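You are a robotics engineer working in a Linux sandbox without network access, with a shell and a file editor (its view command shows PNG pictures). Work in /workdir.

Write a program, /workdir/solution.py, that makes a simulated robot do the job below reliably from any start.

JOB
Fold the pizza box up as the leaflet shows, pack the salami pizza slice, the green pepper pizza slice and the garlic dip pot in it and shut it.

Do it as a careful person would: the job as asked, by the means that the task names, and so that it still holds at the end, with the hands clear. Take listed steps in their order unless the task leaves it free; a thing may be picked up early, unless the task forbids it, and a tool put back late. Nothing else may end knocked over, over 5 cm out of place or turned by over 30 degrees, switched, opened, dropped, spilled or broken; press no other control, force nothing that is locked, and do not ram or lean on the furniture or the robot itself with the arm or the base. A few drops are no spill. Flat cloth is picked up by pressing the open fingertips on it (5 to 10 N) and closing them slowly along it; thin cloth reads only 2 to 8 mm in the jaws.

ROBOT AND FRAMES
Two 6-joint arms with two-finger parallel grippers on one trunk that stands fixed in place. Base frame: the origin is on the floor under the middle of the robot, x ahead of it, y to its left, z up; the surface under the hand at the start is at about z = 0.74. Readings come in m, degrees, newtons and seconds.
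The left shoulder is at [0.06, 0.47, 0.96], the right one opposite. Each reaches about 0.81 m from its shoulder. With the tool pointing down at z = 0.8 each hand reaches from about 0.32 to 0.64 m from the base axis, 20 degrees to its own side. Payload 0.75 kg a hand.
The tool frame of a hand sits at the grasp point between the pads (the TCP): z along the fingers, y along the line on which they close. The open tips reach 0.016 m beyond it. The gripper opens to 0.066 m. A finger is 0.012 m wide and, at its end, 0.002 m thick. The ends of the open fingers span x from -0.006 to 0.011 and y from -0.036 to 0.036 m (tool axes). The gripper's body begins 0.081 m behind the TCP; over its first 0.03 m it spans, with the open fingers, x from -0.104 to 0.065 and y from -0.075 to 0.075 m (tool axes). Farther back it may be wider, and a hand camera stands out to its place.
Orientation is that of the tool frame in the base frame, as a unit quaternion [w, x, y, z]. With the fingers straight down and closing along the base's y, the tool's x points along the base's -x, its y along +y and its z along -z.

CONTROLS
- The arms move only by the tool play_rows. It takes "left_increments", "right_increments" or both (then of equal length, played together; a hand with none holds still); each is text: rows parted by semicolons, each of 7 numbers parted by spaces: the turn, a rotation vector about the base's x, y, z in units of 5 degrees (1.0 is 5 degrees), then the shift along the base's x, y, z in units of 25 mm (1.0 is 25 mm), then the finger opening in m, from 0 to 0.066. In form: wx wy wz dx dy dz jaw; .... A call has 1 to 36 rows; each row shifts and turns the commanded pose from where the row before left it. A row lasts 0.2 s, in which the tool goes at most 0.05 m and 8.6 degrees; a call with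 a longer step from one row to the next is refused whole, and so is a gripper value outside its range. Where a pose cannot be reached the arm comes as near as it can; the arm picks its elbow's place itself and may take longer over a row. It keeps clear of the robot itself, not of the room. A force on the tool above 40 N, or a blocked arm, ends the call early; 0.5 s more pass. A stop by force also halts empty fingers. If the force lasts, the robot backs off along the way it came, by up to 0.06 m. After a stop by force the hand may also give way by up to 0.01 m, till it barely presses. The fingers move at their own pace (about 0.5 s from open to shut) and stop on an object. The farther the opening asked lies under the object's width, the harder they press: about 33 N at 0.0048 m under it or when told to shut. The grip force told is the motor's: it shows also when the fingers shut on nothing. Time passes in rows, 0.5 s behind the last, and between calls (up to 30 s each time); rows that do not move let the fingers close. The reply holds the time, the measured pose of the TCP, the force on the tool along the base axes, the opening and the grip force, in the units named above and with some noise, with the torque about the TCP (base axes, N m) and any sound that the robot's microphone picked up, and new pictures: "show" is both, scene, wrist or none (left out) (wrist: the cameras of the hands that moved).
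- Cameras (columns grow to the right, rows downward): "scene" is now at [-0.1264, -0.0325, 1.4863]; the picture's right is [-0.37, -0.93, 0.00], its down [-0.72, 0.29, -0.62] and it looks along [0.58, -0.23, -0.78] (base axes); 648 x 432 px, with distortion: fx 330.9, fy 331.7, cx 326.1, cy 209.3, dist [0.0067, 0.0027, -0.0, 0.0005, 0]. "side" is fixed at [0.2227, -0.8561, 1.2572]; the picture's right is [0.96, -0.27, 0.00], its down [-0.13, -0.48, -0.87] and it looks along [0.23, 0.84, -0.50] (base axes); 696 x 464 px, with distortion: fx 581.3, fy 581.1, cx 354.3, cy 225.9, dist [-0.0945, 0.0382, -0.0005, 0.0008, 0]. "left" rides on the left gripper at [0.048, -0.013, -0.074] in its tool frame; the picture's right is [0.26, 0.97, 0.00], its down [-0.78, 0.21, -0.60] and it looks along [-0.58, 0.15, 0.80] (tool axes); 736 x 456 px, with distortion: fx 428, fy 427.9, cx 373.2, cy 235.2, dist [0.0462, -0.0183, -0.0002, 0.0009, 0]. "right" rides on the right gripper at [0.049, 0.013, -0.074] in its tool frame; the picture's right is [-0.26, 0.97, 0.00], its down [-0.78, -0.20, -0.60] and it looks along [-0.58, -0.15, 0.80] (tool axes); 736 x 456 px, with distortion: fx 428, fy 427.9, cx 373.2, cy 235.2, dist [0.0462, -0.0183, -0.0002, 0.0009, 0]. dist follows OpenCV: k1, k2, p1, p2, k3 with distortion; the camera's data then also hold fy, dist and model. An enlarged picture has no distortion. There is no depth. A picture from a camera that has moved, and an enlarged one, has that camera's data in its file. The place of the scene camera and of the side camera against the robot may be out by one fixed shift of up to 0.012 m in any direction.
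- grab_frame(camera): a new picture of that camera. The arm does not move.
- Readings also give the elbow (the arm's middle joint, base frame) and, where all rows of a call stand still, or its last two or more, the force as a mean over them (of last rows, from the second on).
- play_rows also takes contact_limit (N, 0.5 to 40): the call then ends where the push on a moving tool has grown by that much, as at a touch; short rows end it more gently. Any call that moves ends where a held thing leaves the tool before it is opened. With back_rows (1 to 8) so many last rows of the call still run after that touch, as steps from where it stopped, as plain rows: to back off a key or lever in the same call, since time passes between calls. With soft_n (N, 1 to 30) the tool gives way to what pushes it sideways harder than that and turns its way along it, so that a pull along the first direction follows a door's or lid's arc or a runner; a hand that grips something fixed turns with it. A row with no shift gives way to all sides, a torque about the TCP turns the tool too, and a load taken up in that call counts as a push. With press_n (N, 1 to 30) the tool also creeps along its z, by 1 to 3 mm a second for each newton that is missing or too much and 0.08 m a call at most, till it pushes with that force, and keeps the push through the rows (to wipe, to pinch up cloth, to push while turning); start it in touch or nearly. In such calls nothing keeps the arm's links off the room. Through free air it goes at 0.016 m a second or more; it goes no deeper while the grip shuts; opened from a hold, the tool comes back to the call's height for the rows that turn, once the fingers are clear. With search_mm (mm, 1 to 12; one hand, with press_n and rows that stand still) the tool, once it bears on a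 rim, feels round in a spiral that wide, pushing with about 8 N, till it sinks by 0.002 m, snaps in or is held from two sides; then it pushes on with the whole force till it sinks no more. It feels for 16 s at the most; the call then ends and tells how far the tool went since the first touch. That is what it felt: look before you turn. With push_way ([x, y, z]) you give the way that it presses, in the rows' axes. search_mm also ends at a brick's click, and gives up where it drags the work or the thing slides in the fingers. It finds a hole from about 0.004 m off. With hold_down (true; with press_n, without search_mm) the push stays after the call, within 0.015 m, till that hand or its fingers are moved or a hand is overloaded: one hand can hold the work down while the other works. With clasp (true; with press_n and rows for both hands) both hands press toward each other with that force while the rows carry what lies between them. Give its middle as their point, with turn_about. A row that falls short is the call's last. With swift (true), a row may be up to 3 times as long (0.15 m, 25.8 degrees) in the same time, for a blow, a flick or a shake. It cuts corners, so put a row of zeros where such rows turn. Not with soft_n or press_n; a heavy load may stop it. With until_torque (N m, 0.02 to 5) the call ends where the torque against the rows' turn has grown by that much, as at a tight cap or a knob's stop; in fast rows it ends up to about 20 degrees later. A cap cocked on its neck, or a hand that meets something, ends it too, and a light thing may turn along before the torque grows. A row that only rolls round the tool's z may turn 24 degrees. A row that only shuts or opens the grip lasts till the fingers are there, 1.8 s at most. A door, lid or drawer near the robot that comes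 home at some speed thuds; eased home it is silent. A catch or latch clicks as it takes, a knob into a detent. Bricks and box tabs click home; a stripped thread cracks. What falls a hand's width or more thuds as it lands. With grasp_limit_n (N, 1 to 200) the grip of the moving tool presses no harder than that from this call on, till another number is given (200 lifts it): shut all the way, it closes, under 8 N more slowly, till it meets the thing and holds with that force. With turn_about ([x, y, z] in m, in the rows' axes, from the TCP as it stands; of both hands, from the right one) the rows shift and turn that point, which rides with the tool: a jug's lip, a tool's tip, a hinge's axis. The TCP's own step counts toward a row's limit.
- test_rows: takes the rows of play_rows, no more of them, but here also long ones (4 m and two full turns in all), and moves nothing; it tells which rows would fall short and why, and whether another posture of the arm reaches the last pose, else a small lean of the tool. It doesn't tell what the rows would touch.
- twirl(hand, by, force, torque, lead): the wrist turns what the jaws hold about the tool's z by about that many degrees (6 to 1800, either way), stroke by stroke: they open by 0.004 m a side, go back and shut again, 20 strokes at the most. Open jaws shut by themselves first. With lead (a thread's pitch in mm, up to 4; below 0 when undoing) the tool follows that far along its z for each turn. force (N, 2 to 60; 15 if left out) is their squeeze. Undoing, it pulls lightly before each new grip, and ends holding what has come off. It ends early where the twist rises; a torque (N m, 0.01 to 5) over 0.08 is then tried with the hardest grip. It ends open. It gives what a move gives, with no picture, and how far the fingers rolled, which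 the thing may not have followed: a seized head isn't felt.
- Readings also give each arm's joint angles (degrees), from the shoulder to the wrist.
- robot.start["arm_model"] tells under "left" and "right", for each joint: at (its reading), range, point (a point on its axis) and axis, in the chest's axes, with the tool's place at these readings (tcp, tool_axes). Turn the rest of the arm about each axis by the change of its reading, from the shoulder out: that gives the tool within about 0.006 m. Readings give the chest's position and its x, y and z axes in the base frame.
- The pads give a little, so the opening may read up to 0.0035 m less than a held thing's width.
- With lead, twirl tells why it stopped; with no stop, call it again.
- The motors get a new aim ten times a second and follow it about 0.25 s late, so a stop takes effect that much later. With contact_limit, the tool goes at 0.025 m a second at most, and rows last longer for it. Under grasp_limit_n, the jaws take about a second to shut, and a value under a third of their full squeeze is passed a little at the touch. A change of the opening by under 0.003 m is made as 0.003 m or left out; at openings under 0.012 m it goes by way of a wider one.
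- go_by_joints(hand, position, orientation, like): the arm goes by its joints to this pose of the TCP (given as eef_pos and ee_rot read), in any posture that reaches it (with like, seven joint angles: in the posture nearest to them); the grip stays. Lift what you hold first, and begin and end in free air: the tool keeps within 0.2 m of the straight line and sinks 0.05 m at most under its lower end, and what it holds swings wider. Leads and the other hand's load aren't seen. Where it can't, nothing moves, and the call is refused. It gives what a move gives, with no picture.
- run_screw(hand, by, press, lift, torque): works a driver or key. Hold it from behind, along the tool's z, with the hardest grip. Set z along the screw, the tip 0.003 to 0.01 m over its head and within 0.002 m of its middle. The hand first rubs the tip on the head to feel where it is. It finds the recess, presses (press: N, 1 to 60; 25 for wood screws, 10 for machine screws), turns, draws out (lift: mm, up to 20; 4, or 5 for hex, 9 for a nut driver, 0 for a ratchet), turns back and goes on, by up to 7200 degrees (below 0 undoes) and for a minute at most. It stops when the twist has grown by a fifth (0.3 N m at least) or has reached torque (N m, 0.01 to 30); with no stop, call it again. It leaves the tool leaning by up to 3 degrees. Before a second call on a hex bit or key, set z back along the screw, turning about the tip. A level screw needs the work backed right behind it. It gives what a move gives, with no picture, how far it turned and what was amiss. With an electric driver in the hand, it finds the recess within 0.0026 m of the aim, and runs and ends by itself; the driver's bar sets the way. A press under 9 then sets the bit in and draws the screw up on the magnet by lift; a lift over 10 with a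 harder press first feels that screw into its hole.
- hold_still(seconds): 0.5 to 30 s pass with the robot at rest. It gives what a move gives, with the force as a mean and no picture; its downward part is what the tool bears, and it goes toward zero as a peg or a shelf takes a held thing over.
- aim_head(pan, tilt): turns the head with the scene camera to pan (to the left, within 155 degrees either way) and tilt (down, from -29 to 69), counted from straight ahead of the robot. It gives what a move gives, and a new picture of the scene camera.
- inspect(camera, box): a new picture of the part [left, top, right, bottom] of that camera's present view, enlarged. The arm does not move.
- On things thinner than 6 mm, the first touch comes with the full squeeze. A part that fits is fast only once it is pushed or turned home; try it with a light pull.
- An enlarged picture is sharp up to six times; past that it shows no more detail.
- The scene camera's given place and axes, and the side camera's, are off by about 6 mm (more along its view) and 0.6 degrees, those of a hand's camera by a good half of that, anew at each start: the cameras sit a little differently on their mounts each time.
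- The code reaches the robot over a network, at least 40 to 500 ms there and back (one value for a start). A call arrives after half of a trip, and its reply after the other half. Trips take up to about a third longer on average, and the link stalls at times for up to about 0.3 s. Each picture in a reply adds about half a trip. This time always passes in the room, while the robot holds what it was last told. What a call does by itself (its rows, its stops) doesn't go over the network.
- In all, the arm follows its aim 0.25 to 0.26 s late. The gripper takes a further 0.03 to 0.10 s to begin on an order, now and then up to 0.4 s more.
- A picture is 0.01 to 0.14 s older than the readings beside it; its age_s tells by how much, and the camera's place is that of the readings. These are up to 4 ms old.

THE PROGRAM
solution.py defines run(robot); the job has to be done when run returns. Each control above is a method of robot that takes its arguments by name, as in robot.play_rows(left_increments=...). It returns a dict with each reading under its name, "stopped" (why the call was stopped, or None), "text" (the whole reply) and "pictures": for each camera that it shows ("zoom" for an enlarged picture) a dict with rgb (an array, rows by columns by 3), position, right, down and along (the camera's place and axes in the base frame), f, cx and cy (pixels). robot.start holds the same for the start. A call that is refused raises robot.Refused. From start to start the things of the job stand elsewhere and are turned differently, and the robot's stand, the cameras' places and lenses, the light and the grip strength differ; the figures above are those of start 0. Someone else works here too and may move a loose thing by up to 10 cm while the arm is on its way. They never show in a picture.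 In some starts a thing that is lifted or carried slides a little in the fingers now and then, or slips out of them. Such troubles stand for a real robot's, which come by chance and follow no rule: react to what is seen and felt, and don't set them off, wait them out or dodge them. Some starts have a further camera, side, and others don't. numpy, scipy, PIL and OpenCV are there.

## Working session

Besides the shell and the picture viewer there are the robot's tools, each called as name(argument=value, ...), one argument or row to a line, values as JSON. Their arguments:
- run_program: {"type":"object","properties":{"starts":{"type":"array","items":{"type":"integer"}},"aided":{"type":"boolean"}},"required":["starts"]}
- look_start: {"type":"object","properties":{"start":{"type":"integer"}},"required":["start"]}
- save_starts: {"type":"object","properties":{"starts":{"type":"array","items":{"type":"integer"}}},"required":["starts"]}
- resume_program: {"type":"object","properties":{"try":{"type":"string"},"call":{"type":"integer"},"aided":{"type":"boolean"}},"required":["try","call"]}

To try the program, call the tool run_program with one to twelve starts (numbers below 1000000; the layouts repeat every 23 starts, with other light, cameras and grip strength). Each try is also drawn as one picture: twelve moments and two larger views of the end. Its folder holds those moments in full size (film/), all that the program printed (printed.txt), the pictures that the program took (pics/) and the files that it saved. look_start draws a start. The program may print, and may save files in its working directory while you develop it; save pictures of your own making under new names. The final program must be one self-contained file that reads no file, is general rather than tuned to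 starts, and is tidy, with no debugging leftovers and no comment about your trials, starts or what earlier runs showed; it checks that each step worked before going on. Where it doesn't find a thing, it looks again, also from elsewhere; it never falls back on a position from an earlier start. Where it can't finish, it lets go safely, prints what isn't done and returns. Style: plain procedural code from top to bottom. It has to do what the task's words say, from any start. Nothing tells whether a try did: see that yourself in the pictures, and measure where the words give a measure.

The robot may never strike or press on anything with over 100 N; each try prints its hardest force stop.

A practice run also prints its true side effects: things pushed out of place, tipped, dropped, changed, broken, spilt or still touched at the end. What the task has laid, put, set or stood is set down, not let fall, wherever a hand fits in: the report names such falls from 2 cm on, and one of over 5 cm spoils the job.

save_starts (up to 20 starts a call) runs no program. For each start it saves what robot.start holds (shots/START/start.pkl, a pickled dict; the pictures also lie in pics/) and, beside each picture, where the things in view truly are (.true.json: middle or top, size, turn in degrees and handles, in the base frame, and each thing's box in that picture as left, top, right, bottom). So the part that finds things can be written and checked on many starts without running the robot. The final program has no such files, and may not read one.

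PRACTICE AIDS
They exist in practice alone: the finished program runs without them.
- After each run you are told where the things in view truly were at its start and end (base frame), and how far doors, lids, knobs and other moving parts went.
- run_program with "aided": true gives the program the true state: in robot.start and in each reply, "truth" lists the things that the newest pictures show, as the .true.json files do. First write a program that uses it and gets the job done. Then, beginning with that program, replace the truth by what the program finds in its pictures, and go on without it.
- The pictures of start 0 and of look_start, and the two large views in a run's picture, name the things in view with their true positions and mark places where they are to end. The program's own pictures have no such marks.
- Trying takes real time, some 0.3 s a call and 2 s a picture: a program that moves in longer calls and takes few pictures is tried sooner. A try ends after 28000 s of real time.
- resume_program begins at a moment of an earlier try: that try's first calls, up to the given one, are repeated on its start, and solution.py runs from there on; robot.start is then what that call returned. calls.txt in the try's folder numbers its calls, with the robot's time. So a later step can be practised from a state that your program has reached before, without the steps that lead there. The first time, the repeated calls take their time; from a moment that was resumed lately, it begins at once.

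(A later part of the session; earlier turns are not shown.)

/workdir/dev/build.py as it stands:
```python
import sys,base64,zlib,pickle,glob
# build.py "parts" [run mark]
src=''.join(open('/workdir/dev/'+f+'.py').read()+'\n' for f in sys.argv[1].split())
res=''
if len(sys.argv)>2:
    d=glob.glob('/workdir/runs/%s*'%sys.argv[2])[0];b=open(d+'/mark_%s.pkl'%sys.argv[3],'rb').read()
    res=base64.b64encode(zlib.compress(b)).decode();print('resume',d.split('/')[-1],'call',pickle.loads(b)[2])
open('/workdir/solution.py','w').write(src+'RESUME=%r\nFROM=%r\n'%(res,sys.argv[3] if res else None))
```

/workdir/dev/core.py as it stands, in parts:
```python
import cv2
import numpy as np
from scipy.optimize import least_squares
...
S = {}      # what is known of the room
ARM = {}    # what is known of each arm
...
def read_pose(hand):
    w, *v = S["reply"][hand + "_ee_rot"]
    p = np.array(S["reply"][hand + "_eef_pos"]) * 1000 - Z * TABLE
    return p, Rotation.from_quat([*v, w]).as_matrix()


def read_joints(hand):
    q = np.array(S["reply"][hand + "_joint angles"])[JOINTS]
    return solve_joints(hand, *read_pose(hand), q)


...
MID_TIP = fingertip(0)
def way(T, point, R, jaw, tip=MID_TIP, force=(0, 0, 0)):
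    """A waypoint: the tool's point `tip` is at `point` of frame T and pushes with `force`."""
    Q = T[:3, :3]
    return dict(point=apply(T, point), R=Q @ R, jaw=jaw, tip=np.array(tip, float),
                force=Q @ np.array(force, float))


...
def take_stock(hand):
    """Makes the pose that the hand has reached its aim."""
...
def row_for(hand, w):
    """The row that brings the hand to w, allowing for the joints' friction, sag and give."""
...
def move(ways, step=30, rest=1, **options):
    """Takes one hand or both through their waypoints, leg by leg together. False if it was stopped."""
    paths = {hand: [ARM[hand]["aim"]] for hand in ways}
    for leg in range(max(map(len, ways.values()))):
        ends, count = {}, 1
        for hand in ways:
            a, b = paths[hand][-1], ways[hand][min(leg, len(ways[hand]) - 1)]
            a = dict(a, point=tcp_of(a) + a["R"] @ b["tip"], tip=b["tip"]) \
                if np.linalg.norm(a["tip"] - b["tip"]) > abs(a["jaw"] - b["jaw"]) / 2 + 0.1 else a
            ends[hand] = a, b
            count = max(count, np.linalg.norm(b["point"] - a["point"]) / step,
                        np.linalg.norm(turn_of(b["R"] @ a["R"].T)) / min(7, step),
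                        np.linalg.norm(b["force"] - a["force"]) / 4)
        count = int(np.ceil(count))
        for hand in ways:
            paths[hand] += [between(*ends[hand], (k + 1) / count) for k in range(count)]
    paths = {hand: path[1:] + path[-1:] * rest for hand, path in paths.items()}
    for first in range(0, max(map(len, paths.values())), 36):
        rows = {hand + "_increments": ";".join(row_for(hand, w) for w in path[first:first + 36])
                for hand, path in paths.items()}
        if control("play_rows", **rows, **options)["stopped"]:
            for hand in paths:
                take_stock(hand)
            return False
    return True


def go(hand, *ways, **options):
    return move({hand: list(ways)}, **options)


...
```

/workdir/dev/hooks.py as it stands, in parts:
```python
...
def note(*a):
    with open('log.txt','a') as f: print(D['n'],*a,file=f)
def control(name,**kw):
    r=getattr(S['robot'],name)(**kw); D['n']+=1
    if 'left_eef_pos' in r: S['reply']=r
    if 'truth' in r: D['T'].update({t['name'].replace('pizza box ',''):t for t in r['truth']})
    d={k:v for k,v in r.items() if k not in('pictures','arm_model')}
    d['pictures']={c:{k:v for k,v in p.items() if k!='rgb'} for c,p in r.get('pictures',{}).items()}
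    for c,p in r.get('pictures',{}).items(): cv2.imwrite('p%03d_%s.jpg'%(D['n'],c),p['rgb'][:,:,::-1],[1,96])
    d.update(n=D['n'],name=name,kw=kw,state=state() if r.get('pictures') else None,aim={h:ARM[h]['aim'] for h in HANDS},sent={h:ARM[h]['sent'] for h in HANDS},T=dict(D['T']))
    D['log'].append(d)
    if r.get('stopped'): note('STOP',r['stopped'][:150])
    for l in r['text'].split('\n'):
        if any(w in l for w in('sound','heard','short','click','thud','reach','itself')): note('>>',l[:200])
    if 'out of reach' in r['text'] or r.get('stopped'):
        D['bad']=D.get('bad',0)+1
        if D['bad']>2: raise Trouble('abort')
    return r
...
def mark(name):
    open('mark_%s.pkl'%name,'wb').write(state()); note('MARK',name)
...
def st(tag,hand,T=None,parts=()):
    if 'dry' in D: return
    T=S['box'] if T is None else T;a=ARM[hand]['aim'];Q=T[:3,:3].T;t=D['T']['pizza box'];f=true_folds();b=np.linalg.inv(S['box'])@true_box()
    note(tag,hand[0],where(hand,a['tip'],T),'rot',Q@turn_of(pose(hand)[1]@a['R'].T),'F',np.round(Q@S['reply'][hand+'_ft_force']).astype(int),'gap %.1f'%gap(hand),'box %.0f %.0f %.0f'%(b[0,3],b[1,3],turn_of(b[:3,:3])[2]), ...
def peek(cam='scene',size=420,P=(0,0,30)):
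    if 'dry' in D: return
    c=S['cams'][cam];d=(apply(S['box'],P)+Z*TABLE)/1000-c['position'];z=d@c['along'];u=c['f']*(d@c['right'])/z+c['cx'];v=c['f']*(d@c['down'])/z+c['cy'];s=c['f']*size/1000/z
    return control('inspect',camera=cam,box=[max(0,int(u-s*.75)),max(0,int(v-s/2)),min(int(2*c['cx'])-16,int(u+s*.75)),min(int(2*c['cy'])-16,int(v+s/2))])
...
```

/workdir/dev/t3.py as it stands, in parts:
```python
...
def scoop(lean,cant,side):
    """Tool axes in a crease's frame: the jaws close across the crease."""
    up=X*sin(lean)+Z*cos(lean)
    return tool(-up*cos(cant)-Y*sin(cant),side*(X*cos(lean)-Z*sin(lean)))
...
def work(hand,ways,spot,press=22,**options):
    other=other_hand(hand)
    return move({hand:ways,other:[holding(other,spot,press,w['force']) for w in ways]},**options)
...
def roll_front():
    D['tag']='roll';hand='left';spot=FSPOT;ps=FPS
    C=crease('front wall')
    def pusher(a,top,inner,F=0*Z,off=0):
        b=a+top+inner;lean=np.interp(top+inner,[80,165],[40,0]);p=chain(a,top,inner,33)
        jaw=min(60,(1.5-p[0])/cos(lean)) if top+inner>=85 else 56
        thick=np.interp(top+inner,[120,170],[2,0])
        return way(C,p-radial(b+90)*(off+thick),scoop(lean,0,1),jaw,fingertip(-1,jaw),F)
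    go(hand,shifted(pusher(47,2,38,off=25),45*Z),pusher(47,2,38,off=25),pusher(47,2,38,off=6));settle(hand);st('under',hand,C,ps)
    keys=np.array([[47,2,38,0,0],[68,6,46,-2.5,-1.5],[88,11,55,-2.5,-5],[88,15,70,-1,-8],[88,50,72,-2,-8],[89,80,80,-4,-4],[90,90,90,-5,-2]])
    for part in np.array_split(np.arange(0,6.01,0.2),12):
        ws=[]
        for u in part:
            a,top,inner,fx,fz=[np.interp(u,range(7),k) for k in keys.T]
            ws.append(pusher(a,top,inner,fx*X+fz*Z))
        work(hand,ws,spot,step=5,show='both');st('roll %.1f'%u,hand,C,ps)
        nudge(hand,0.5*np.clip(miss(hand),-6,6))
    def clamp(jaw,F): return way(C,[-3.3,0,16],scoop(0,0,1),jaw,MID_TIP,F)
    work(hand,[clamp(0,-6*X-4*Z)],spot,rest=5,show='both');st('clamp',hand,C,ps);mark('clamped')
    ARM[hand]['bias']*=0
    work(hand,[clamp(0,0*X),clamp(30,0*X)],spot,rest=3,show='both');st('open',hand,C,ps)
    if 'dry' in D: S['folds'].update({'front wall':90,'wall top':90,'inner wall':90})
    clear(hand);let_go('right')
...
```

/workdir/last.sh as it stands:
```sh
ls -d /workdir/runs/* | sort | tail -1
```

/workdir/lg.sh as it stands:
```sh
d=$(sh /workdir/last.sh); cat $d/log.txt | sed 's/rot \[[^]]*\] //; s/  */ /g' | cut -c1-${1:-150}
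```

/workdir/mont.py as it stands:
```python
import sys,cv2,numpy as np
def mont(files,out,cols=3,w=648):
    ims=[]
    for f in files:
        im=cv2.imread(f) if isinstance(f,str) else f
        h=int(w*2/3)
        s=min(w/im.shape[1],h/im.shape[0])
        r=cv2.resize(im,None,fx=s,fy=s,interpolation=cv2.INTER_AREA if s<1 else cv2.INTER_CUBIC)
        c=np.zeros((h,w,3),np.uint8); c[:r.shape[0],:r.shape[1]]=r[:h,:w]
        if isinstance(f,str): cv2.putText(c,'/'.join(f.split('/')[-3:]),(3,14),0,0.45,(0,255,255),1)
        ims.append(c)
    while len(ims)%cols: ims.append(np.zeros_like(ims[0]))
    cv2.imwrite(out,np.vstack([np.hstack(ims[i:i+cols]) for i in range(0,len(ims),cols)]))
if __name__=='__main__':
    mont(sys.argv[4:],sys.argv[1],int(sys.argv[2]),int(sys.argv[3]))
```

```bash
cd /workdir; ls runs | tail -5; ls runs/022*; ls runs/022*/film | head -20; sh lg.sh 150 | tail -45; cat dev/dry.py; cat dev/vis0.py dev/cal3.py dev/kin0.py
```

```text
018_start15
019_start15
020_start15
021_start15
022_start15
calls.txt
film
film.png
log.pkl
log.txt
mark_ears.pkl
mark_front.pkl
mark_roll.pkl
p076_left.jpg
p076_scene.jpg
p086_left.jpg
p086_scene.jpg
p094_scene.jpg
p103_right.jpg
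p103_scene.jpg
p113_right.jpg
p113_scene.jpg
p121_scene.jpg
p122_zoom.jpg
p151_left.jpg
p151_right.jpg
p151_scene.jpg
p157_zoom.jpg
p163_left.jpg
p163_right.jpg
p163_scene.jpg
p164_left.jpg
p164_right.jpg
p164_scene.jpg
p165_left.jpg
p165_right.jpg
p165_scene.jpg
p166_left.jpg
p166_right.jpg
p166_scene.jpg
p167_left.jpg
p167_right.jpg
p167_scene.jpg
p168_left.jpg
p168_right.jpg
p168_scene.jpg
p169_left.jpg
p169_right.jpg
p169_scene.jpg
p170_left.jpg
p170_right.jpg
p170_scene.jpg
p171_left.jpg
p171_right.jpg
p171_scene.jpg
p172_left.jpg
p172_right.jpg
p172_scene.jpg
p173_left.jpg
p173_right.jpg
p173_scene.jpg
pics
printed.txt
solution.py
00_0s.png
01_44s.png
02_80s.png
03_107s.png
04_156s.png
05_203s.png
06_269s.png
07_359s.png
08_416s.png
09_423s.png
10_431s.png
11_437s.png
122 MARK front
126 in l [-0.9 1.1 33.7] F [12 -5 2] gap 50.8 box 1 1 0 92.0
127 out l [ 15.1 0.9 101.6] F [ 0 -1 -6] gap 49.9 box 1 1 0 83.7
129 in l [-0.4 1.7 31.4] F [14 -4 -7] gap 50.8 box 0 1 0 92.0
130 out l [17.1 -0.8 97.4] F [-1 -1 -4] gap 49.9 box 0 1 0 81.6
135 down l [110.1 2.7 -1.7] F [-1 -2 11] gap 66.0 box 0 1 0 0.0 0.0 0.0 82.9 83.7 81.6 83.7
136 edge l [106.7 2.2 -1.3] F [14 10 10] gap 66.0 box 0 2 0 -0.0 0.0 -0.0 82.9 83.7 81.6 83.7
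137 roll l [106.3 2.4 -3. ] F [14 13 8] gap 66.0 box 0 2 0 2.5 0.4 0.1 82.9 83.7 81.6 83.6
138 toe l [103.8 2.4 -2.5] F [ 9 -7 -2] gap 66.0 box 0 2 0 2.6 0.5 0.2 82.9 83.7 81.6 83.6
139 lift 14 l [100.3 2.4 18.1] F [12 4 -4] gap 66.0 box 1 2 0 7.2 8.0 7.3 82.9 83.7 81.6 83.6
140 lift 22 l [93.1 0.8 33.5] F [ 7 3 -4] gap 66.0 box 1 2 0 13.7 12.2 11.0 82.9 83.7 81.6 83.6
141 lift 30 l [86.1 0.7 46.5] F [ 6 2 -6] gap 66.0 box 1 2 0 21.8 12.7 11.4 82.9 83.7 81.6 83.6
142 lift 38 l [73.9 -0.2 54.7] F [ 4 1 -3] gap 58.3 box 1 2 0 33.1 11.1 10.0 82.9 83.7 81.6 83.6
143 lift 44 l [69. -0.2 57.1] F [ 3 1 -5] gap 53.0 box 1 2 0 37.2 10.3 9.3 82.9 83.7 81.6 83.6
144 over 52 l [57.2 0. 62.6] F [ 3 3 -5] gap 46.8 box 1 2 0 44.8 10.0 9.0 82.9 83.7 81.6 83.6
145 over 61 l [44.5 -0.2 68.6] F [ 7 10 1] gap 38.1 box 1 2 0 55.1 8.7 7.6 82.9 83.7 81.6 83.6
146 over 70 l [28.2 -0.2 72.2] F [ 7 10 2] gap 30.4 box 1 2 0 68.0 7.0 5.7 84.7 85.5 80.8 82.9
147 over 79 l [15.8 0.1 75.4] F [ 7 10 2] gap 30.1 box 1 2 0 77.8 6.5 5.3 86.9 87.3 80.4 82.6
148 over 88 l [ 4.3 -0.1 76.2] F [ 8 10 2] gap 30.1 box 1 2 0 86.7 6.1 5.0 88.9 89.0 80.3 82.5
149 held l [ 3.4 0.3 76.6] F [5 8 0] gap 30.1 box 1 2 0 87.7 5.4 4.5 89.1 89.2 80.3 82.5
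150 back l [41.3 -0.1 71. ] F [ -5 -12 -4] gap 38.1 box 1 2 0 62.5 2.7 2.4 83.1 84.2 80.3 82.5
151 STOP stopped in row 14 (left hand): the held thing left the tool; the commanded pose is now the measured one
151 straddle l [40. -2.8 71.9] F [ 0 0 -1] gap 3.1 box 1 2 0 64.0 -0.7 -1.0 83.1 84.2 79.4 81.8
152 wrench 0.2 l [40.9 -5.3 52.5] F [ 3 10 4] gap 4.7 box 1 -2 0 50.0 10.8 12.2 82.9 83.8 79.4 81.8
153 wrench 0.5 l [49.8 -5.4 42.3] F [2 8 3] gap 5.3 box 1 -2 0 33.5 13.6 36.0 82.9 83.8 79.4 81.8
154 wrench 0.7 l [50.9 -5.8 36.7] F [3 7 3] gap 5.0 box 1 -2 0 25.7 13.1 57.5 82.9 83.8 79.4 81.8
155 wrench 1.0 l [47.4 -5.9 34.8] F [4 7 4] gap 4.7 box 1 -2 0 23.7 11.4 80.9 82.9 83.8 79.4 81.8
157 held l [47.3 -5.9 34.7] F [4 5 4] gap 4.7 box 1 -2 0 23.8 10.3 82.2 82.9 83.8 79.4 81.8
158 STOP stopped in row 3 (left hand): the held thing left the tool; the commanded pose is now the measured one
158 out l [36.9 -6.5 58.1] F [1 2 1] gap 4.0 box 1 -2 0 35.5 4.7 63.8 82.9 83.8 79.4 81.8
158 MARK roll
162 under l [48.3 -0.9 74.5] F [0 3 2] gap 56.7 box -2 -9 1 36.2 1.4 45.9 82.9 83.7 79.4 81.8
163 roll 0.4 l [27.8 -3.1 83. ] F [ 2 3 -6] gap 56.7 box -2 -9 1 49.0 1.4 46.0 82.9 83.7 79.4 81.8
164 roll 1.0 l [ 3.7 0.5 83.7] F [3 9 2] gap 56.7 box -2 -9 1 62.5 2.1 51.8 82.9 83.8 79.4 81.7
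165 roll 1.6 l [-14.5 0.4 77. ] F [4 7 4] gap 56.7 box -2 -9 1 69.1 4.9 64.6 84.3 85.2 79.0 81.4
166 roll 2.2 l [-27.5 0.4 68.6] F [4 5 5] gap 57.0 box -2 -9 1 75.4 7.1 74.9 85.9 86.5 78.9 81.2
167 roll 2.8 l [-29.1 0.5 62.1] F [3 5 5] gap 57.0 box -2 -9 1 75.1 8.7 84.3 85.8 86.4 78.9 81.2
168 roll 3.4 l [-36. 0.4 55.7] F [2 4 2] gap 41.2 box -2 -9 1 80.4 9.6 90.4 92.6 87.6 79.4 81.0
169 roll 4.0 l [-39.6 0. 42. ] F [0 2 6] gap 37.8 box -2 -9 1 89.1 8.4 106.7 89.4 89.4 82.9 81.7
170 roll 4.4 l [-36.5 0.7 35.8] F [1 6 9] gap 31.6 box -2 -9 1 89.6 13.6 114.2 89.6 89.5 83.4 83.3
171 roll 4.8 l [-31.7 0.7 29. ] F [ 2 6 12] gap 26.4 box -2 -9 1 89.7 21.2 119.6 89.6 89.6 85.0 85.0
172 roll 5.2 l [-24.9 0.4 21.3] F [1 5 9] gap 18.9 box -2 -9 1 90.4 36.6 123.6 89.9 89.9 86.8 86.8
173 STOP stopped in row 3 (left hand): the held thing left the tool; the commanded pose is now the measured one
173 TROUBLE abort
173 END {'front wall': 90.4, 'wall top': 49.7, 'inner wall': 120.6, 'far side': 87.4, 'near side': 87.4, 'far front ear': 89.8, 'near front ear': 89.8
# dry run of solution.py's main with ideal arms: reach, joint limits, clearances
import sys,os,pickle,numpy as np
from scipy.spatial import cKDTree
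os.makedirs('/tmp/dry',exist_ok=True);os.chdir('/tmp/dry')
g={};exec(open('/workdir/solution.py').read(),g);globals().update({k:v for k,v in g.items() if not k.startswith('__')})
st0=pickle.load(open('/workdir/shots/15/start.pkl','rb'))
def boxpts(x,y,z,d=8):
    a=[np.linspace(lo,hi,max(2,int((hi-lo)/d)+1)) for lo,hi in(x,y,z)];P=np.array(np.meshgrid(*a)).reshape(3,-1).T
    return P[np.any([(P[:,i]==a[i][0])|(P[:,i]==a[i][-1]) for i in range(3)],0)]
BODY=np.vstack([boxpts((-30,30),(-75,75),(-105,-81)),boxpts((-110,-30),(-25,25),(-135,-81)),boxpts((40,65),(-20,20),(-90,-64)),boxpts((-30,30),(-30,30),(-230,-105),12)])
def fingers(j):
    o=[]
    for z in np.arange(16,-81,-4):
        t=min(1,(16-z)/48);w=6+16*t;th=2+19*t
        for s in(1,-1):
            for x in np.linspace(-w,w,5)+1: o+=[(x,s*(j/2+(16-z)*0.035),z),(x,s*(j/2+th),z)]
    return np.array(o)
def cloud(h,q,j):
    p,R,_=kinematics(h,q);m=ARM[h]['model'];w=p-R[:,2]*200
    Q=turn(unit(m['axis'][0]),q[0]-m['at'][0]);sh=np.array(m['point'][1])*1000
    e=S['chest']+sh+Q@turn(unit(m['axis'][1]),q[1]-m['at'][1])@(np.array(m['point'][3])*1000-sh)
    return BODY@R.T+p,fingers(j)@R.T+p,np.linspace(e,w,20)
def paneld(P):
    best=(999,'')
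    for n,(_,_,_,o) in PANELS.items():
        L=unapply(panel_frame(n,S['box'],S['folds']),P);o=np.array(o);lo=np.r_[o.min(0),0];hi=np.r_[o.max(0),3]
        best=min(best,(np.linalg.norm(np.maximum(0,np.maximum(lo-L,L-hi)),axis=1).min(),n))
    return best
REC={}
def row_for(h,w):
    q=solve_joints(h,tcp_of(w),w['R'],ARM[h]['q']);ARM[h]['q']=q;ARM[h]['aim']=w;REC.setdefault(h,[]).append((q,w));return ''
CUR={}
def control(name,**kw):
    if name!='play_rows': return dict(stopped=None,pictures={})
    f=sys._getframe(1)
    while f.f_code.co_name in('move','go','settle','travel'): f=f.f_back
    f0=f.f_code.co_name
    n=max(map(len,REC.values()));hh=999;out={h:dict(lim=999,reach=0,tab=999,pan=(999,''),fin=(999,''),x=0,jump=0) for h in REC}
    for k in range(n):
        for h in REC:
            q,w=REC[h][k];CUR[h]=cloud(h,q,w['jaw']);o=out[h];rg=np.array(ARM[h]['model']['range'])[JOINTS]
            o['lim']=min(o['lim'],np.min(np.r_[q-rg[:,0],rg[:,1]-q]));o['reach']=max(o['reach'],np.linalg.norm(tcp_of(w)-w['R'][:,2]*200-S['chest']-[60,470*ARM[h]['side'],0]))
            B=CUR[h][0];o['tab']=min(o['tab'],B[:,2].min(),(B[B[:,0]<195,2]-90).min(initial=999));o['pan']=min(o['pan'],paneld(B));F=CUR[h][1];F=F[F[:,2]>25]
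            if f0 in('hold','let_go'): o['fin']=min(o['fin'],paneld(F))
            o['x']=max(o['x'],(B[:,0]-0.4*B[:,2]).max())
            if k: o['jump']=max(o['jump'],np.abs(q-REC[h][k-1][0]).max())
        if len(CUR)==2:
            a,b=[np.vstack(CUR[h][:2]) for h in HANDS];ta,tb=cKDTree(a),cKDTree(b)
            hh=min(hh,ta.query(b)[0].min(),ta.query(CUR['right'][2])[0].min()-30,tb.query(CUR['left'][2])[0].min()-30)
    f=sys._getframe(1)
    while f.f_code.co_name in('move','go','settle','travel'): f=f.f_back
    s=''
    for h,o in out.items():
        bad=[('lim %d'%o['lim'])*int(o['lim']<12),('reach %d'%o['reach'])*int(o['reach']>585),('tab %d'%o['tab'])*int(o['tab']<20),('pan %d %s'%o['pan'])*int(o['pan'][0]<15),('fin %d %s'%o['fin'])*int(o['fin'][0]<12),('x %d'%o['x'])*int(o['x']>595),('jump %d'%o['jump'])*int(o['jump']>20)]
        if any(bad) or VERB: s+=' | %s %s %s'%(h[0],' '.join(b for b in bad if b),np.round(ARM[h]['q']).astype(int))
        p,R,_=kinematics(h,ARM[h]['q']);x=Rotation.from_matrix(R).as_quat();r=S['reply'];q7=np.zeros(7);q7[JOINTS]=ARM[h]['q']
        r.update({h+'_eef_pos':(p+Z*TABLE)/1000,h+'_ee_rot':[x[3],*x[:3]],h+'_joint angles':q7,h+'_finger_gap':max(0,ARM[h]['aim']['jaw'])/1000})
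    if (s or hh<15) and D.setdefault("np",[]).append(1) is None and len(D["np"])<(400 if VERB else 100): print(D['tag'],f.f_code.co_name,f.f_lineno-OFF,'hh %d'%hh,s)
    REC.clear();return dict(stopped=None,pictures={})
OFF=open('/workdir/solution.py').read().split('def set_offsets')[0].count('\n');VERB='-v' in sys.argv
g.update(row_for=row_for,control=control,note=lambda *a:None,mark=lambda n:None,FROM=None);D['dry']=1
class Rb: start=st0
wake(Rb);S['box']=frame([431,124,0],turn(Z,-2));S['folds']={p:0 for p in PANELS}
g['main']()
import numpy as np,cv2,pickle,json,glob
from scipy.spatial.transform import Rotation as Rot
from scipy.optimize import least_squares
from scipy.spatial import cKDTree
np.set_printoptions(precision=2,suppress=True,linewidth=200)
def rv(v): return Rot.from_rotvec(v).as_matrix()
def qmat(q): return Rot.from_quat([q[1],q[2],q[3],q[0]]).as_matrix()
def rotvec(R): return Rot.from_matrix(R).as_rotvec()
HALF=[(0,200.2),(32,200.2),(34,203.1),(66,203.1),(68,200.2),(86,200.2),(89,146.8),(92.5,146.8),(92.5,96),(95,94),(95,153.5),(128.5,153.5),(138.8,133),(138.8,94),(140.6,94),(140.6,-94),(138.5,-94),(138.5,-130),(128.5,-149.3),(94.5,-149.3),(94.5,-94),(91.3,-96),(91.3,-146),(87.5,-146),(87.5,-152),(95,-153.5),(101,-156.5),(109,-163),(118.5,-176),(128,-197),(128,-305.5),(87.5,-321),(87.5,-328),(81.5,-329),(70.5,-368.3),(0,-368.3)]
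OUT=np.array(HALF+[(-x,y) for x,y in HALF[-2:0:-1]])/1000
SL=[np.array([(s*32,88.2),(s*68.5,88.2),(s*68.5,92.8),(s*32,92.8)])[::s]/1000 for s in(1,-1)]
def samp(poly,d=0.0005):
    P=[];N=[]
    for a,b in zip(poly,np.roll(poly,-1,0)):
        L=np.linalg.norm(b-a);n=max(1,int(L/d));t=(np.arange(n)+.5)/n
        P.append(a+(b-a)*t[:,None]);N.append(np.tile([-(b-a)[1]/L,(b-a)[0]/L],(n,1)))
    return np.vstack(P),np.vstack(N)
MP,MN=[np.vstack(x) for x in zip(*[samp(p) for p in [OUT]+SL])]
TREE=cKDTree(MP)
def K(c): return np.array([[c['f'],0,c['cx']],[0,c.get('fy',c['f']),c['cy']],[0,0,1.]])
def camR(c):
    R=np.array([c['right'],c['down'],c['along']]).T
    u,s,vt=np.linalg.svd(R);return u@vt
def rays(c,uv):
    x=cv2.undistortPoints(np.array(uv,float).reshape(-1,1,2),K(c),np.array(c.get('dist',np.zeros(5)),float)).reshape(-1,2)
    return np.c_[x,np.ones(len(x))]
def proj(c,P,p=None,R=None):
    if p is None: p,R=np.array(c['position']),camR(c)
    d=(np.array(P).reshape(-1,3)-p)@R
    return cv2.projectPoints(d,np.zeros(3),np.zeros(3),K(c),np.array(c.get('dist',np.zeros(5)),float))[0].reshape(-1,2)
def edges(rgb):
    f=cv2.GaussianBlur(rgb.astype('f4'),(0,0),0.8); r,g,b=f[...,0],f[...,1],f[...,2]
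    m=((r-g)>0.02*(r+g))&(r>70)&(r>b*1.1)
    lvl=np.median((r-g)[m]); rl=np.median(r[m])
    m=((r-g)>0.35*lvl)&(r>0.55*rl)&(r>b*1.1)
    dark=cv2.morphologyEx((f.max(2)<0.62*rl).astype('u1'),cv2.MORPH_OPEN,np.ones((13,13),'u1'))
    dark=cv2.dilate(dark,np.ones((13,13),'u1'))
    m=m.astype('u1'); cs,_=cv2.findContours(m,cv2.RETR_LIST,cv2.CHAIN_APPROX_NONE)
    uv=np.vstack([c[:,0] for c in cs if len(c)>40]); H,W=m.shape
    ok=(uv[:,0]>3)&(uv[:,1]>4)&(uv[:,0]<W-4)&(uv[:,1]<H-4)&(dark[uv[:,1],uv[:,0]]==0)
    return uv[ok][::2].astype(float)
def onplane(d,p,R,z=0.743):
    w=d@R.T; t=(z-p[2])/np.minimum(w[:,2],-1e-3); return p+w*t[:,None],t/np.maximum(-w[:,2],0.05)**.5
from kin0 import *
import sys
run=sys.argv[1]
L=pickle.load(open(run+'/log.pkl','rb')); am=L[0]['arm_model']
idx=[i for i,d in enumerate(L) if d.get('name')=='grab_frame']
fs=[f for f in sorted(glob.glob(run+'/pics/*_left.png')+glob.glob(run+'/pics/*_right.png')) if '/000_' not in f]
T={t['name']:t for d in L for t in d['truth']}
c0=np.array(T['pizza box']['centre']); dd=c0-T['pizza box lid flap']['centre']; a=np.arctan2(dd[1],dd[0])-np.pi/2
Rb=rv([0,0,a])
for h in('left','right'):
    V=[];m=am[h]
    for i,f in zip(idx,fs):
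        if L[i]['kw']['camera']!=h: continue
        c=L[i]['pictures'][h]; e=L[i-1]; im=cv2.imread(f); uv=edges(im[:,:,::-1])[::2]
        tp,tR=np.array(e[h+'_eef_pos']),qmat(e[h+'_ee_rot']); q=np.array(e[h+'_joint angles'])[J]
        Jm=jac(m,q); lag=np.linalg.solve(Jm,np.r_[L[i]['cmd'][h][0]-tp,rotvec(L[i]['cmd'][h][1]@tR.T)])
        V.append(dict(d=rays(c,uv),p=np.array(c['position']),R=camR(c),tp=tp,tR=tR,J=Jm,g=grav(m,q),q=q,im=im,c=c,uv=uv,lag=lag,n=L[i]['n']))
    def cam(v,x,k):
        dq=x[:6]+x[12:18]*(v['g']-[0,7,3,0,0,0])
        D=v['J']@dq+x[18+6*k:24+6*k]; Q=rv(D[3:])
        return v['tp']+D[:3]+Q@(v['p']-v['tp']+v['tR']@x[6:9]),Q@rv(v['tR']@x[9:12])@v['R']
    def one(v,x,k,s):
        P,t=onplane(v['d'],*cam(v,x,k)); q=((P-c0)@Rb)[:,:2]; dist,j=TREE.query(q); dn=((q-MP[j])*MN[j]).sum(1)
        r=np.where(dist<0.001,dn,dist*np.sign(dn))/t*428
        return np.sign(r)*np.sqrt(np.log1p((r/s)**2))
    x=np.zeros(18+6*len(V))
    for use_g in(0,1):
        def fun(y,s):
            x[:18]=y
            return np.r_[np.concatenate([one(v,x,k,s)*.5 for k,v in enumerate(V)]),y[:6]/.05,y[6:9]/.002,y[9:12]/.005,y[12:18]/(.05 if use_g else 1e-5)]
        y=x[:18].copy()
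        for s in(20,10,5,2.5): o=least_squares(fun,y,args=(s,),x_scale=[.01]*6+[.001]*3+[.01]*3+[.001]*6,max_nfev=25);y=o.x
        x[:18]=y
        print(h,o.cost,np.degrees(y[:6]),y[6:9]*1000,np.degrees(y[9:12]),np.degrees(y[12:]))
    for k,v in enumerate(V):
        def fun(y,s):
            x[18+6*k:24+6*k]=y; return np.r_[one(v,x,k,s),y[:3]/.001,y[3:]/.004]
        y=np.zeros(6); i0=np.mean(abs(fun(y,1.5))<1)
        for s in(5,2.5,1.5): o=least_squares(fun,y,args=(s,),x_scale=[.001]*3+[.01]*3,max_nfev=25);y=o.x
        print(v['n'],'inl %.2f %.2f'%(i0,np.mean(abs(o.fun)<1)),y[:3]*1000,np.degrees(y[3:]),'dq',np.degrees(np.linalg.solve(v['J'],y)),'lag',np.degrees(v['lag']))
        im=v['im']
        for u in v['uv']: cv2.circle(im,tuple(u.astype(int)),1,(0,0,255),-1)
        P=np.c_[MP,np.full(len(MP),.002)]@Rb.T+c0; p,R=cam(v,x,k); P=P[((P-p)@R)[:,2]>np.linalg.norm(P-p,axis=1)*.65]
        for u in proj(v['c'],P[::4],p,R): cv2.circle(im,tuple(u.astype(int)),1,(255,0,0),-1)
        cv2.imwrite(f'/tmp/o_{h}{k}.png',im)
from vis0 import *
J=[0,1,3,4,5,6]
def fk(m,q):
    R=np.eye(3);t=np.array([0,0,0.96]);P=[];A=[]
    for k,j in enumerate(J):
        a=np.array(m['axis'][j]);a=a/np.linalg.norm(a);p=np.array(m['point'][j])
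        P.append(R@p+t);A.append(R@a)
        Q=rv(a*np.radians(q[k]-m['at'][j])); t=t+R@(p-Q@p);R=R@Q
    return R@np.array(m['tcp'])+t,R@np.array(m['tool_axes']).T,np.array(P),np.array(A)
def jac(m,q):
    p,R,P,A=fk(m,q); return np.vstack([np.cross(A,p-P).T,A.T])
def ik(m,p,R,q):
    q=np.array(q,float)
    for i in range(20):
        p1,R1,_,_=fk(m,q); e=np.r_[p-p1,rotvec(R@R1.T)]
        Jm=jac(m,q); q+=np.degrees(np.linalg.solve(Jm.T@Jm+1e-6*np.eye(6),Jm.T@e))
    return q
def grav(m,q):
    p,R,P,A=fk(m,q)
    ms=[((P[1]+P[2])/2,0.8,2),((P[2]+P[4])/2,0.75,3),(P[4]+0.5*(p-P[4]),0.8,6)]
    tau=np.zeros(6)
    for c,w,n in ms:
        for k in range(n): tau[k]+=A[k]@np.cross(c-P[k],[0,0,-9.81*w])
    return tau
```

View /workdir/start0/pics/000_scene.png

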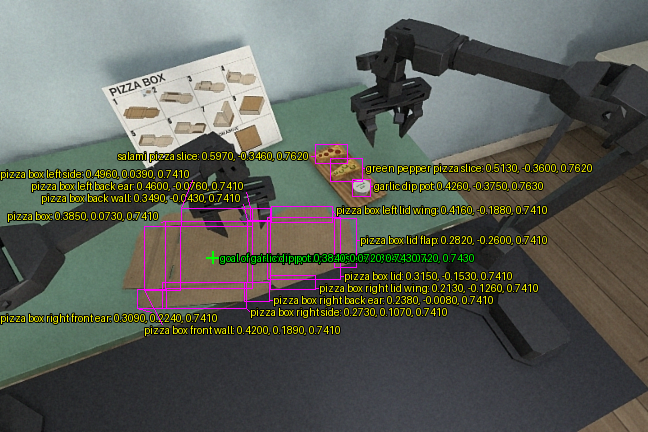

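```bash
cd /workdir; python3 - <<'E'
import pickle,numpy as np
np.set_printoptions(precision=1,suppress=True)
L=pickle.load(open('runs/022_start15/log.pkl','rb'))
for r in L:
    if r['n'] in(149,150,151,152,153,157,158,159,172,173):
        print(r['n'],np.array(r['right_eef_pos'])*1000,r['right_ft_force'],r['sent']['right'][0], [ (k,len(v.split(';'))) for k,v in r['kw'].items() if 'incr' in k])
print([r['text'] for r in L if r['n']==173][0][:1500])
E
```

```text
149 [417.1  85.6 755.6] [0.4, -4.8, 27.0] [397.9  74.9 -25.4] []
150 [417.1  85.5 755.7] [-5.3, -7.5, 27.7] [402.2  70.6 -27.4] [('left_increments', 8), ('right_increments', 8)]
151 [416.8  85.4 756.3] [-0.3, -0.2, 1.4] [402.5  70.3 -27.5] [('left_increments', 14), ('right_increments', 14)]
152 [417.1  84.5 756.3] [0.9, 4.4, 17.0] [406.7  59.7 -33.2] [('left_increments', 13), ('right_increments', 13)]
153 [417.   84.5 756.3] [3.9, 8.9, 16.3] [409.3  56.9 -34.4] [('left_increments', 5), ('right_increments', 5)]Traceback (most recent call last):
  File "<stdin>", line 6, in <module>
KeyError: 'right_eef_pos'
```

```bash
cd /workdir/dev; python3 - <<'E'
s=open('core.py').read()
a=s.index("    for first in range(0, max(map(len, paths.values())), 36):")
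b=s.index("def go(hand")
s=s[:a]+'''    while any(paths.values()):
        rows = {hand + "_increments": ";".join(row_for(hand, w) for w in path[:36]) for hand, path in paths.items()}
        stopped = control("play_rows", **rows, **options)["stopped"]
        done = 36
        if stopped and ("left the tool" not in stopped or S.get("carrying")):
            for hand in paths:
                take_stock(hand)
            return False
        if stopped:
            # Card has only slid between the jaws: go on from that row.
            done = int(re.search(r"row (\\d+)", stopped).group(1))
            for hand, path in paths.items():
                ARM[hand].update(sent=read_pose(hand), q=read_joints(hand) + ARM[hand]["offset"])
                path.insert(done, path[done - 1])
        paths = {hand: path[done:] for hand, path in paths.items()}
    return True


'''+s[b:]
s=s.replace("import cv2\n","import re\n\nimport cv2\n",1)
open('core.py','w').write(s)
s=open('hooks.py').read()
s=s.replace("if 'out of reach' in r['text'] or r.get('stopped'):","if 'out of reach' in r['text'] or (r.get('stopped') and 'left the tool' not in r['stopped']):")
s=s.replace("note('STOP',r['stopped'][:150])","note('STOP',r['stopped'][:70])")
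open('hooks.py','w').write(s)
s=open('t3.py').read()
a=s.index("    def clamp(jaw,F)")
b=s.index("    if 'dry' in D: S['folds'].update({'front wall':90")
s=s[:a]+'''    def clamp(jaw,F,h=16): return way(C,[-3.3,0,h],scoop(0,0,1),jaw,MID_TIP,F)
    mark('preclamp')
    work(hand,[clamp(0,-6*X-4*Z)],spot,rest=5,show='both');st('clamp',hand,C,ps)
    for f,h in((10,15),(15,14),(20,13),(25,12),(30,11)):
        work(hand,[clamp(0,-3*X-f*Z,h)],spot,rest=3);st('down %d'%f,hand,C,ps)
    mark('clamped');peek(size=300,P=(0,90,30))
    ARM[hand]['bias']*=0
    work(hand,[clamp(0,0*X,12),clamp(30,0*X,12)],spot,rest=3,show='both');st('open',hand,C,ps)
'''+s[b:]
s=s.replace("work(hand,ws,spot,step=5,show='both');st('roll %.1f'%u","work(hand,ws,spot,step=5);st('roll %.1f'%u")
open('t3.py','w').write(s)
E
python3 build.py "core hooks t3 main" 022 front
```

```text
resume 022_start15 call 122
```

resume_program(
  try="022_start15",
  call=122,
  aided=true,
)

```text
start 15: the program ran to its end; ended at 465 s after 68 calls; force stops 0; side effects: none; picture: runs/023_start15/film.png
truly, at the start (base frame, m): pizza box middle [0.431, 0.124, 0.741], turned 178.0 degrees; salami pizza slice middle [0.611, -0.359, 0.762], turned 92.0 degrees; pizza box inside top [0.431, 0.122, 0.743], turned 178.0 degrees; green pepper pizza slice middle [0.526, -0.368, 0.762], turned 101.0 degrees; garlic dip pot middle [0.439, -0.378, 0.763], turned -83.0 degrees; pizza board middle [0.526, -0.368, 0.746], turned -83.0 degrees; pizza box right back ear middle [0.311, 0.007, 0.741], turned to 0.0 degrees (shut 90.0, open 0.0); pizza box right side middle [0.315, 0.127, 0.741], turned to 0.0 degrees (shut 90.0, open 0.0); pizza box back wall middle [0.427, 0.003, 0.741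], turned to -0.0 degrees (shut 90.0, open 0.0); pizza box lid flap middle [0.421, -0.225, 0.741], turned to 0.0 degrees (shut 90.0, open 0.0); pizza box right lid wing middle [0.318, -0.114, 0.741], turned to 0.0 degrees (shut 90.0, open 0.0); pizza box lid middle [0.424, -0.113, 0.741], turned to 0.0 degrees (shut 90.0, open 0.0); pizza box right front ear middle [0.319, 0.25, 0.741], turned to -0.0 degrees (shut 90.0, open 0.0); pizza box left back ear middle [0.543, 0.0, 0.741], turned to 0.0 degrees (shut 90.0, open 0.0); pizza box left side middle [0.547, 0.12, 0.741], turned to 0.0 degrees (shut 90.0, open 0.0); pizza box front wall middle [0.435, 0.245, 0.741], turned to -0.0 degrees (shut 90.0, open 0.0)
truly, at the end (base frame, m): pizza box middle [0.419, 0.121, 0.741], turned -180.0 degrees; salami pizza slice middle [0.611, -0.359, 0.762], turned 92.0 degrees; pizza box inside top [0.419, 0.119, 0.743], turned -180.0 degrees; green pepper pizza slice middle [0.526, -0.368, 0.762], turned 101.0 degrees; garlic dip pot middle [0.439, -0.378, 0.763], turned -83.0 degrees; pizza box wall top middle [0.418, 0.248, 0.784], turned to 35.0 degrees (shut 90.0, open 0.0); pizza box inner wall middle [0.418, 0.226, 0.796], turned to 70.9 degrees (shut 90.0, open 0.0); pizza box right front ear middle [0.353, 0.217, 0.769], turned to 83.8 degrees (shut 90.0, open 0.0); pizza box front wall middle [0.418, 0.233, 0.761], turned to 52.1 degrees (shut 90.0, open 0.0); pizza board middle [0.526, -0.368, 0.746], turned -83.0 degrees; pizza box lid flap middle [0.42, -0.228, 0.742], turned to 0.0 degrees (shut 90.0, open 0.0); pizza box left front ear middle [0.485, 0.218, 0.77], turned to 82.9 degrees (shut 90.0, open 0.0); pizza box right side middle [0.324, 0.121, 0.766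], turned to 83.7 degrees (shut 90.0, open 0.0); pizza box right lid wing middle [0.313, -0.12, 0.742], turned to 0.0 degrees (shut 90.0, open 0.0); pizza box lid middle [0.42, -0.116, 0.741], turned to -0.0 degrees (shut 90.0, open 0.0); pizza box left side middle [0.514, 0.122, 0.766], turned to 81.6 degrees (shut 90.0, open 0.0)
truly, parts that move: pizza box right back ear turns from 90 (shut) to 0 (open) degrees: 0 at the start, -3.5 to 151.8 on the way, 88 at the end; pizza box right side turns from 90 (shut) to 0 (open) degrees: 0 at the start, 0 to 92 on the way, 83.7 at the end; pizza box back wall turns from 90 (shut) to 0 (open) degrees: -0 at the start, -0 to 0.1 on the way, 0 at the end; pizza box lid flap turns from 90 (shut) to 0 (open) degrees: 0 at the start, 0 to 0 on the way, 0 at the end; pizza box right lid wing turns from 90 (shut) to 0 (open) degrees: 0 at the start, 0 to 0 on the way, 0 at the end; pizza box lid turns from 90 (shut) to 0 (open) degrees: 0 at the start, -0.1 to 0 on the way, -0 at the end; pizza box right front ear turns from 90 (shut) to 0 (open) degrees: -0 at the start, -3.5 to 144.9 on the way, 83.8 at the end; pizza box left back ear turns from 90 (shut) to 0 (open) degrees: 0 at the start, -0.8 to 149.2 on the way, 86.4 at the end
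```

```bash
cd /workdir; sh lg.sh 170 | tail -38
```

```text
146 over 70 l [29.2 -0.5 72.7] F [ 8 10 3] gap 30.4 box 1 1 0 66.9 7.1 5.9 84.4 85.3 80.9 82.9
147 over 79 l [15.6 -0. 75.3] F [ 7 10 1] gap 30.4 box 1 1 0 77.6 6.5 5.3 86.8 87.3 80.4 82.6
148 over 88 l [ 3.3 -0.2 76.1] F [7 9 1] gap 30.1 box 1 1 0 87.0 6.0 5.0 88.9 89.1 80.3 82.5
149 held l [ 2.4 -0.2 76.2] F [5 6 1] gap 30.1 box 1 1 0 88.1 5.4 4.5 89.2 89.3 80.3 82.5
150 back l [41.4 0.8 70.3] F [-4 -7 -4] gap 38.4 box 1 1 0 62.1 2.6 2.4 83.0 84.1 80.3 82.5
151 straddle l [33.1 -1.6 56. ] F [ 1 -2 3] gap 3.1 box 1 1 0 64.1 -0.8 -1.1 83.1 84.2 79.4 81.8
152 wrench 0.2 l [44.3 -1.6 49.2] F [4 8 4] gap 5.0 box 1 1 0 48.6 11.7 13.3 82.9 83.8 79.4 81.8
153 wrench 0.5 l [53.8 -1.7 37.7] F [1 6 4] gap 5.3 box 1 1 0 31.2 13.6 39.0 82.9 83.8 79.4 81.8
154 wrench 0.7 l [55. -1.8 32.2] F [3 6 4] gap 5.0 box 1 1 0 23.5 12.9 60.9 82.9 83.8 79.4 81.8
155 wrench 1.0 l [52.5 -1.8 29.5] F [5 6 5] gap 4.3 box 1 1 0 21.0 11.1 84.9 82.9 83.8 79.4 81.8
157 held l [52.4 -1.8 29.3] F [4 5 4] gap 4.3 box 1 1 0 21.1 10.1 86.4 82.9 83.8 79.4 81.8
158 STOP stopped in row 1 (left hand): the held thing left the tool; the comman
159 out l [ 37.3 -6.4 117.7] F [ 1 1 -6] gap 40.3 box 1 0 -0 44.6 1.1 45.3 82.9 83.7 79.4 81.8
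159 MARK roll
163 under l [48.1 -1.7 74.4] F [-1 -1 4] gap 56.4 box 1 0 -0 44.6 1.1 45.3 82.9 83.7 79.4 81.8
164 roll 0.4 l [28.6 -4.5 82.1] F [ 2 0 -5] gap 56.1 box 1 0 -0 53.8 1.1 48.3 82.9 83.7 79.4 81.8
165 roll 1.0 l [ 5.1 -0.7 83.2] F [4 7 4] gap 56.1 box 1 0 -0 64.4 2.6 57.0 83.1 84.2 79.3 81.6
166 roll 1.6 l [-13. -0.3 76.7] F [3 6 4] gap 56.4 box 1 0 -0 72.3 4.8 67.2 85.1 85.8 78.9 81.3
167 roll 2.2 l [-26.3 0.7 67.9] F [3 5 6] gap 56.4 box 1 0 -0 79.9 6.5 75.2 87.1 87.5 78.8 81.2
168 roll 2.8 l [-28.6 0.7 62. ] F [3 6 5] gap 56.4 box 1 0 -0 80.3 7.8 83.1 87.2 87.6 78.8 81.2
169 roll 3.4 l [-31.7 0.8 53.2] F [4 5 0] gap 41.8 box 1 0 -0 86.6 8.2 90.8 100.6 88.9 80.5 81.1
170 roll 4.0 l [-33. -1.2 40.9] F [ 8 7 10] gap 37.5 box 1 0 -0 90.5 10.4 104.9 90.7 90.8 81.6 81.6
171 roll 4.4 l [-29.5 -1.4 36.6] F [10 10 15] gap 32.5 box 1 0 -0 90.6 14.6 109.6 90.9 90.9 82.8 82.8
172 roll 4.8 l [-25.1 -1.8 31.8] F [14 13 22] gap 28.5 box 1 0 -0 90.4 20.6 113.5 90.7 90.7 83.9 83.9
173 roll 5.2 l [-20.4 -2. 28.4] F [14 13 25] gap 24.2 box 1 0 -0 90.5 28.2 116.3 90.8 90.8 85.2 85.2
174 roll 5.6 l [-13.2 -2.8 18.1] F [ 4 -2 12] gap 15.5 box 1 -1 -0 90.4 45.5 122.1 89.9 89.9 87.1 87.1
175 roll 6.0 l [-8.9 -2.7 15.6] F [ 3 -4 9] gap 10.5 box 1 -1 -0 90.5 53.4 122.0 90.0 90.0 87.5 87.5
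175 MARK preclamp
176 clamp l [-3.2 -2.7 14.9] F [ 1 -6 9] gap 8.1 box 1 -1 -0 90.5 58.8 120.5 90.0 90.0 87.7 87.7
177 down 10 l [-3.2 -2.8 14.7] F [ 2 -3 18] gap 8.1 box 1 -1 -0 90.5 59.8 119.6 90.0 90.0 87.8 87.8
178 down 15 l [-3.2 -2.7 14.5] F [ 5 1 23] gap 8.4 box 1 -1 -0 90.5 60.4 119.1 90.0 90.0 87.9 87.9
179 down 20 l [-3. -2.6 13. ] F [ 4 2 26] gap 8.4 box 1 -1 -0 90.5 60.8 118.7 90.0 90.0 87.9 87.9
180 down 25 l [-3. -2.1 10.1] F [ 0 -4 26] gap 8.4 box 1 -1 -0 90.5 61.2 118.4 90.0 90.0 88.0 88.0
181 down 30 l [-3.1 -1.1 5.9] F [-2 -5 26] gap 8.4 box 1 -1 -0 90.4 61.8 117.8 90.0 89.9 88.0 88.0
181 MARK clamped
183 open l [-3.9 0. 10.7] F [-1 1 -6] gap 30.7 box 0 -1 0 89.2 51.8 111.4 90.0 89.5 87.7 87.8
190 MARK end
190 END {'front wall': 52.1, 'wall top': 35.0, 'inner wall': 70.9, 'far side': 81.6, 'near side': 83.7, 'far front ear': 82.9, 'near front ear': 83.8, 'far back ear': 86.
```

```bash
cd /workdir; ls runs/023*/ | tr '\n' ' '; ls shots/15/pics; for i in $(seq 0 22); do ls shots/$i/pics | grep -c side.png | tr '\n' ' '; done; python3 mont.py m.png 2 700 runs/023*/p157_zoom.jpg runs/023*/p182_zoom.jpg runs/023*/p176_left.jpg runs/023*/p190_zoom.jpg
```

```text
calls.txt film film.png log.pkl log.txt mark_clamped.pkl mark_end.pkl mark_front.pkl mark_preclamp.pkl mark_roll.pkl p151_left.jpg p151_right.jpg p151_scene.jpg p157_zoom.jpg p176_left.jpg p176_right.jpg p176_scene.jpg p182_zoom.jpg p183_left.jpg p183_right.jpg p183_scene.jpg p189_scene.jpg p190_zoom.jpg pics printed.txt solution.py 000_left.json
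000_left.png
000_left.true.json
000_right.json
000_right.png
000_right.true.json
000_scene.json
000_scene.png
000_scene.true.json
000_side.json
000_side.png
000_side.true.json
1 1 1 1 1 1 1 1 1 1 1 1 1 1 1 1 1 1 1 1 1 1 1 
```

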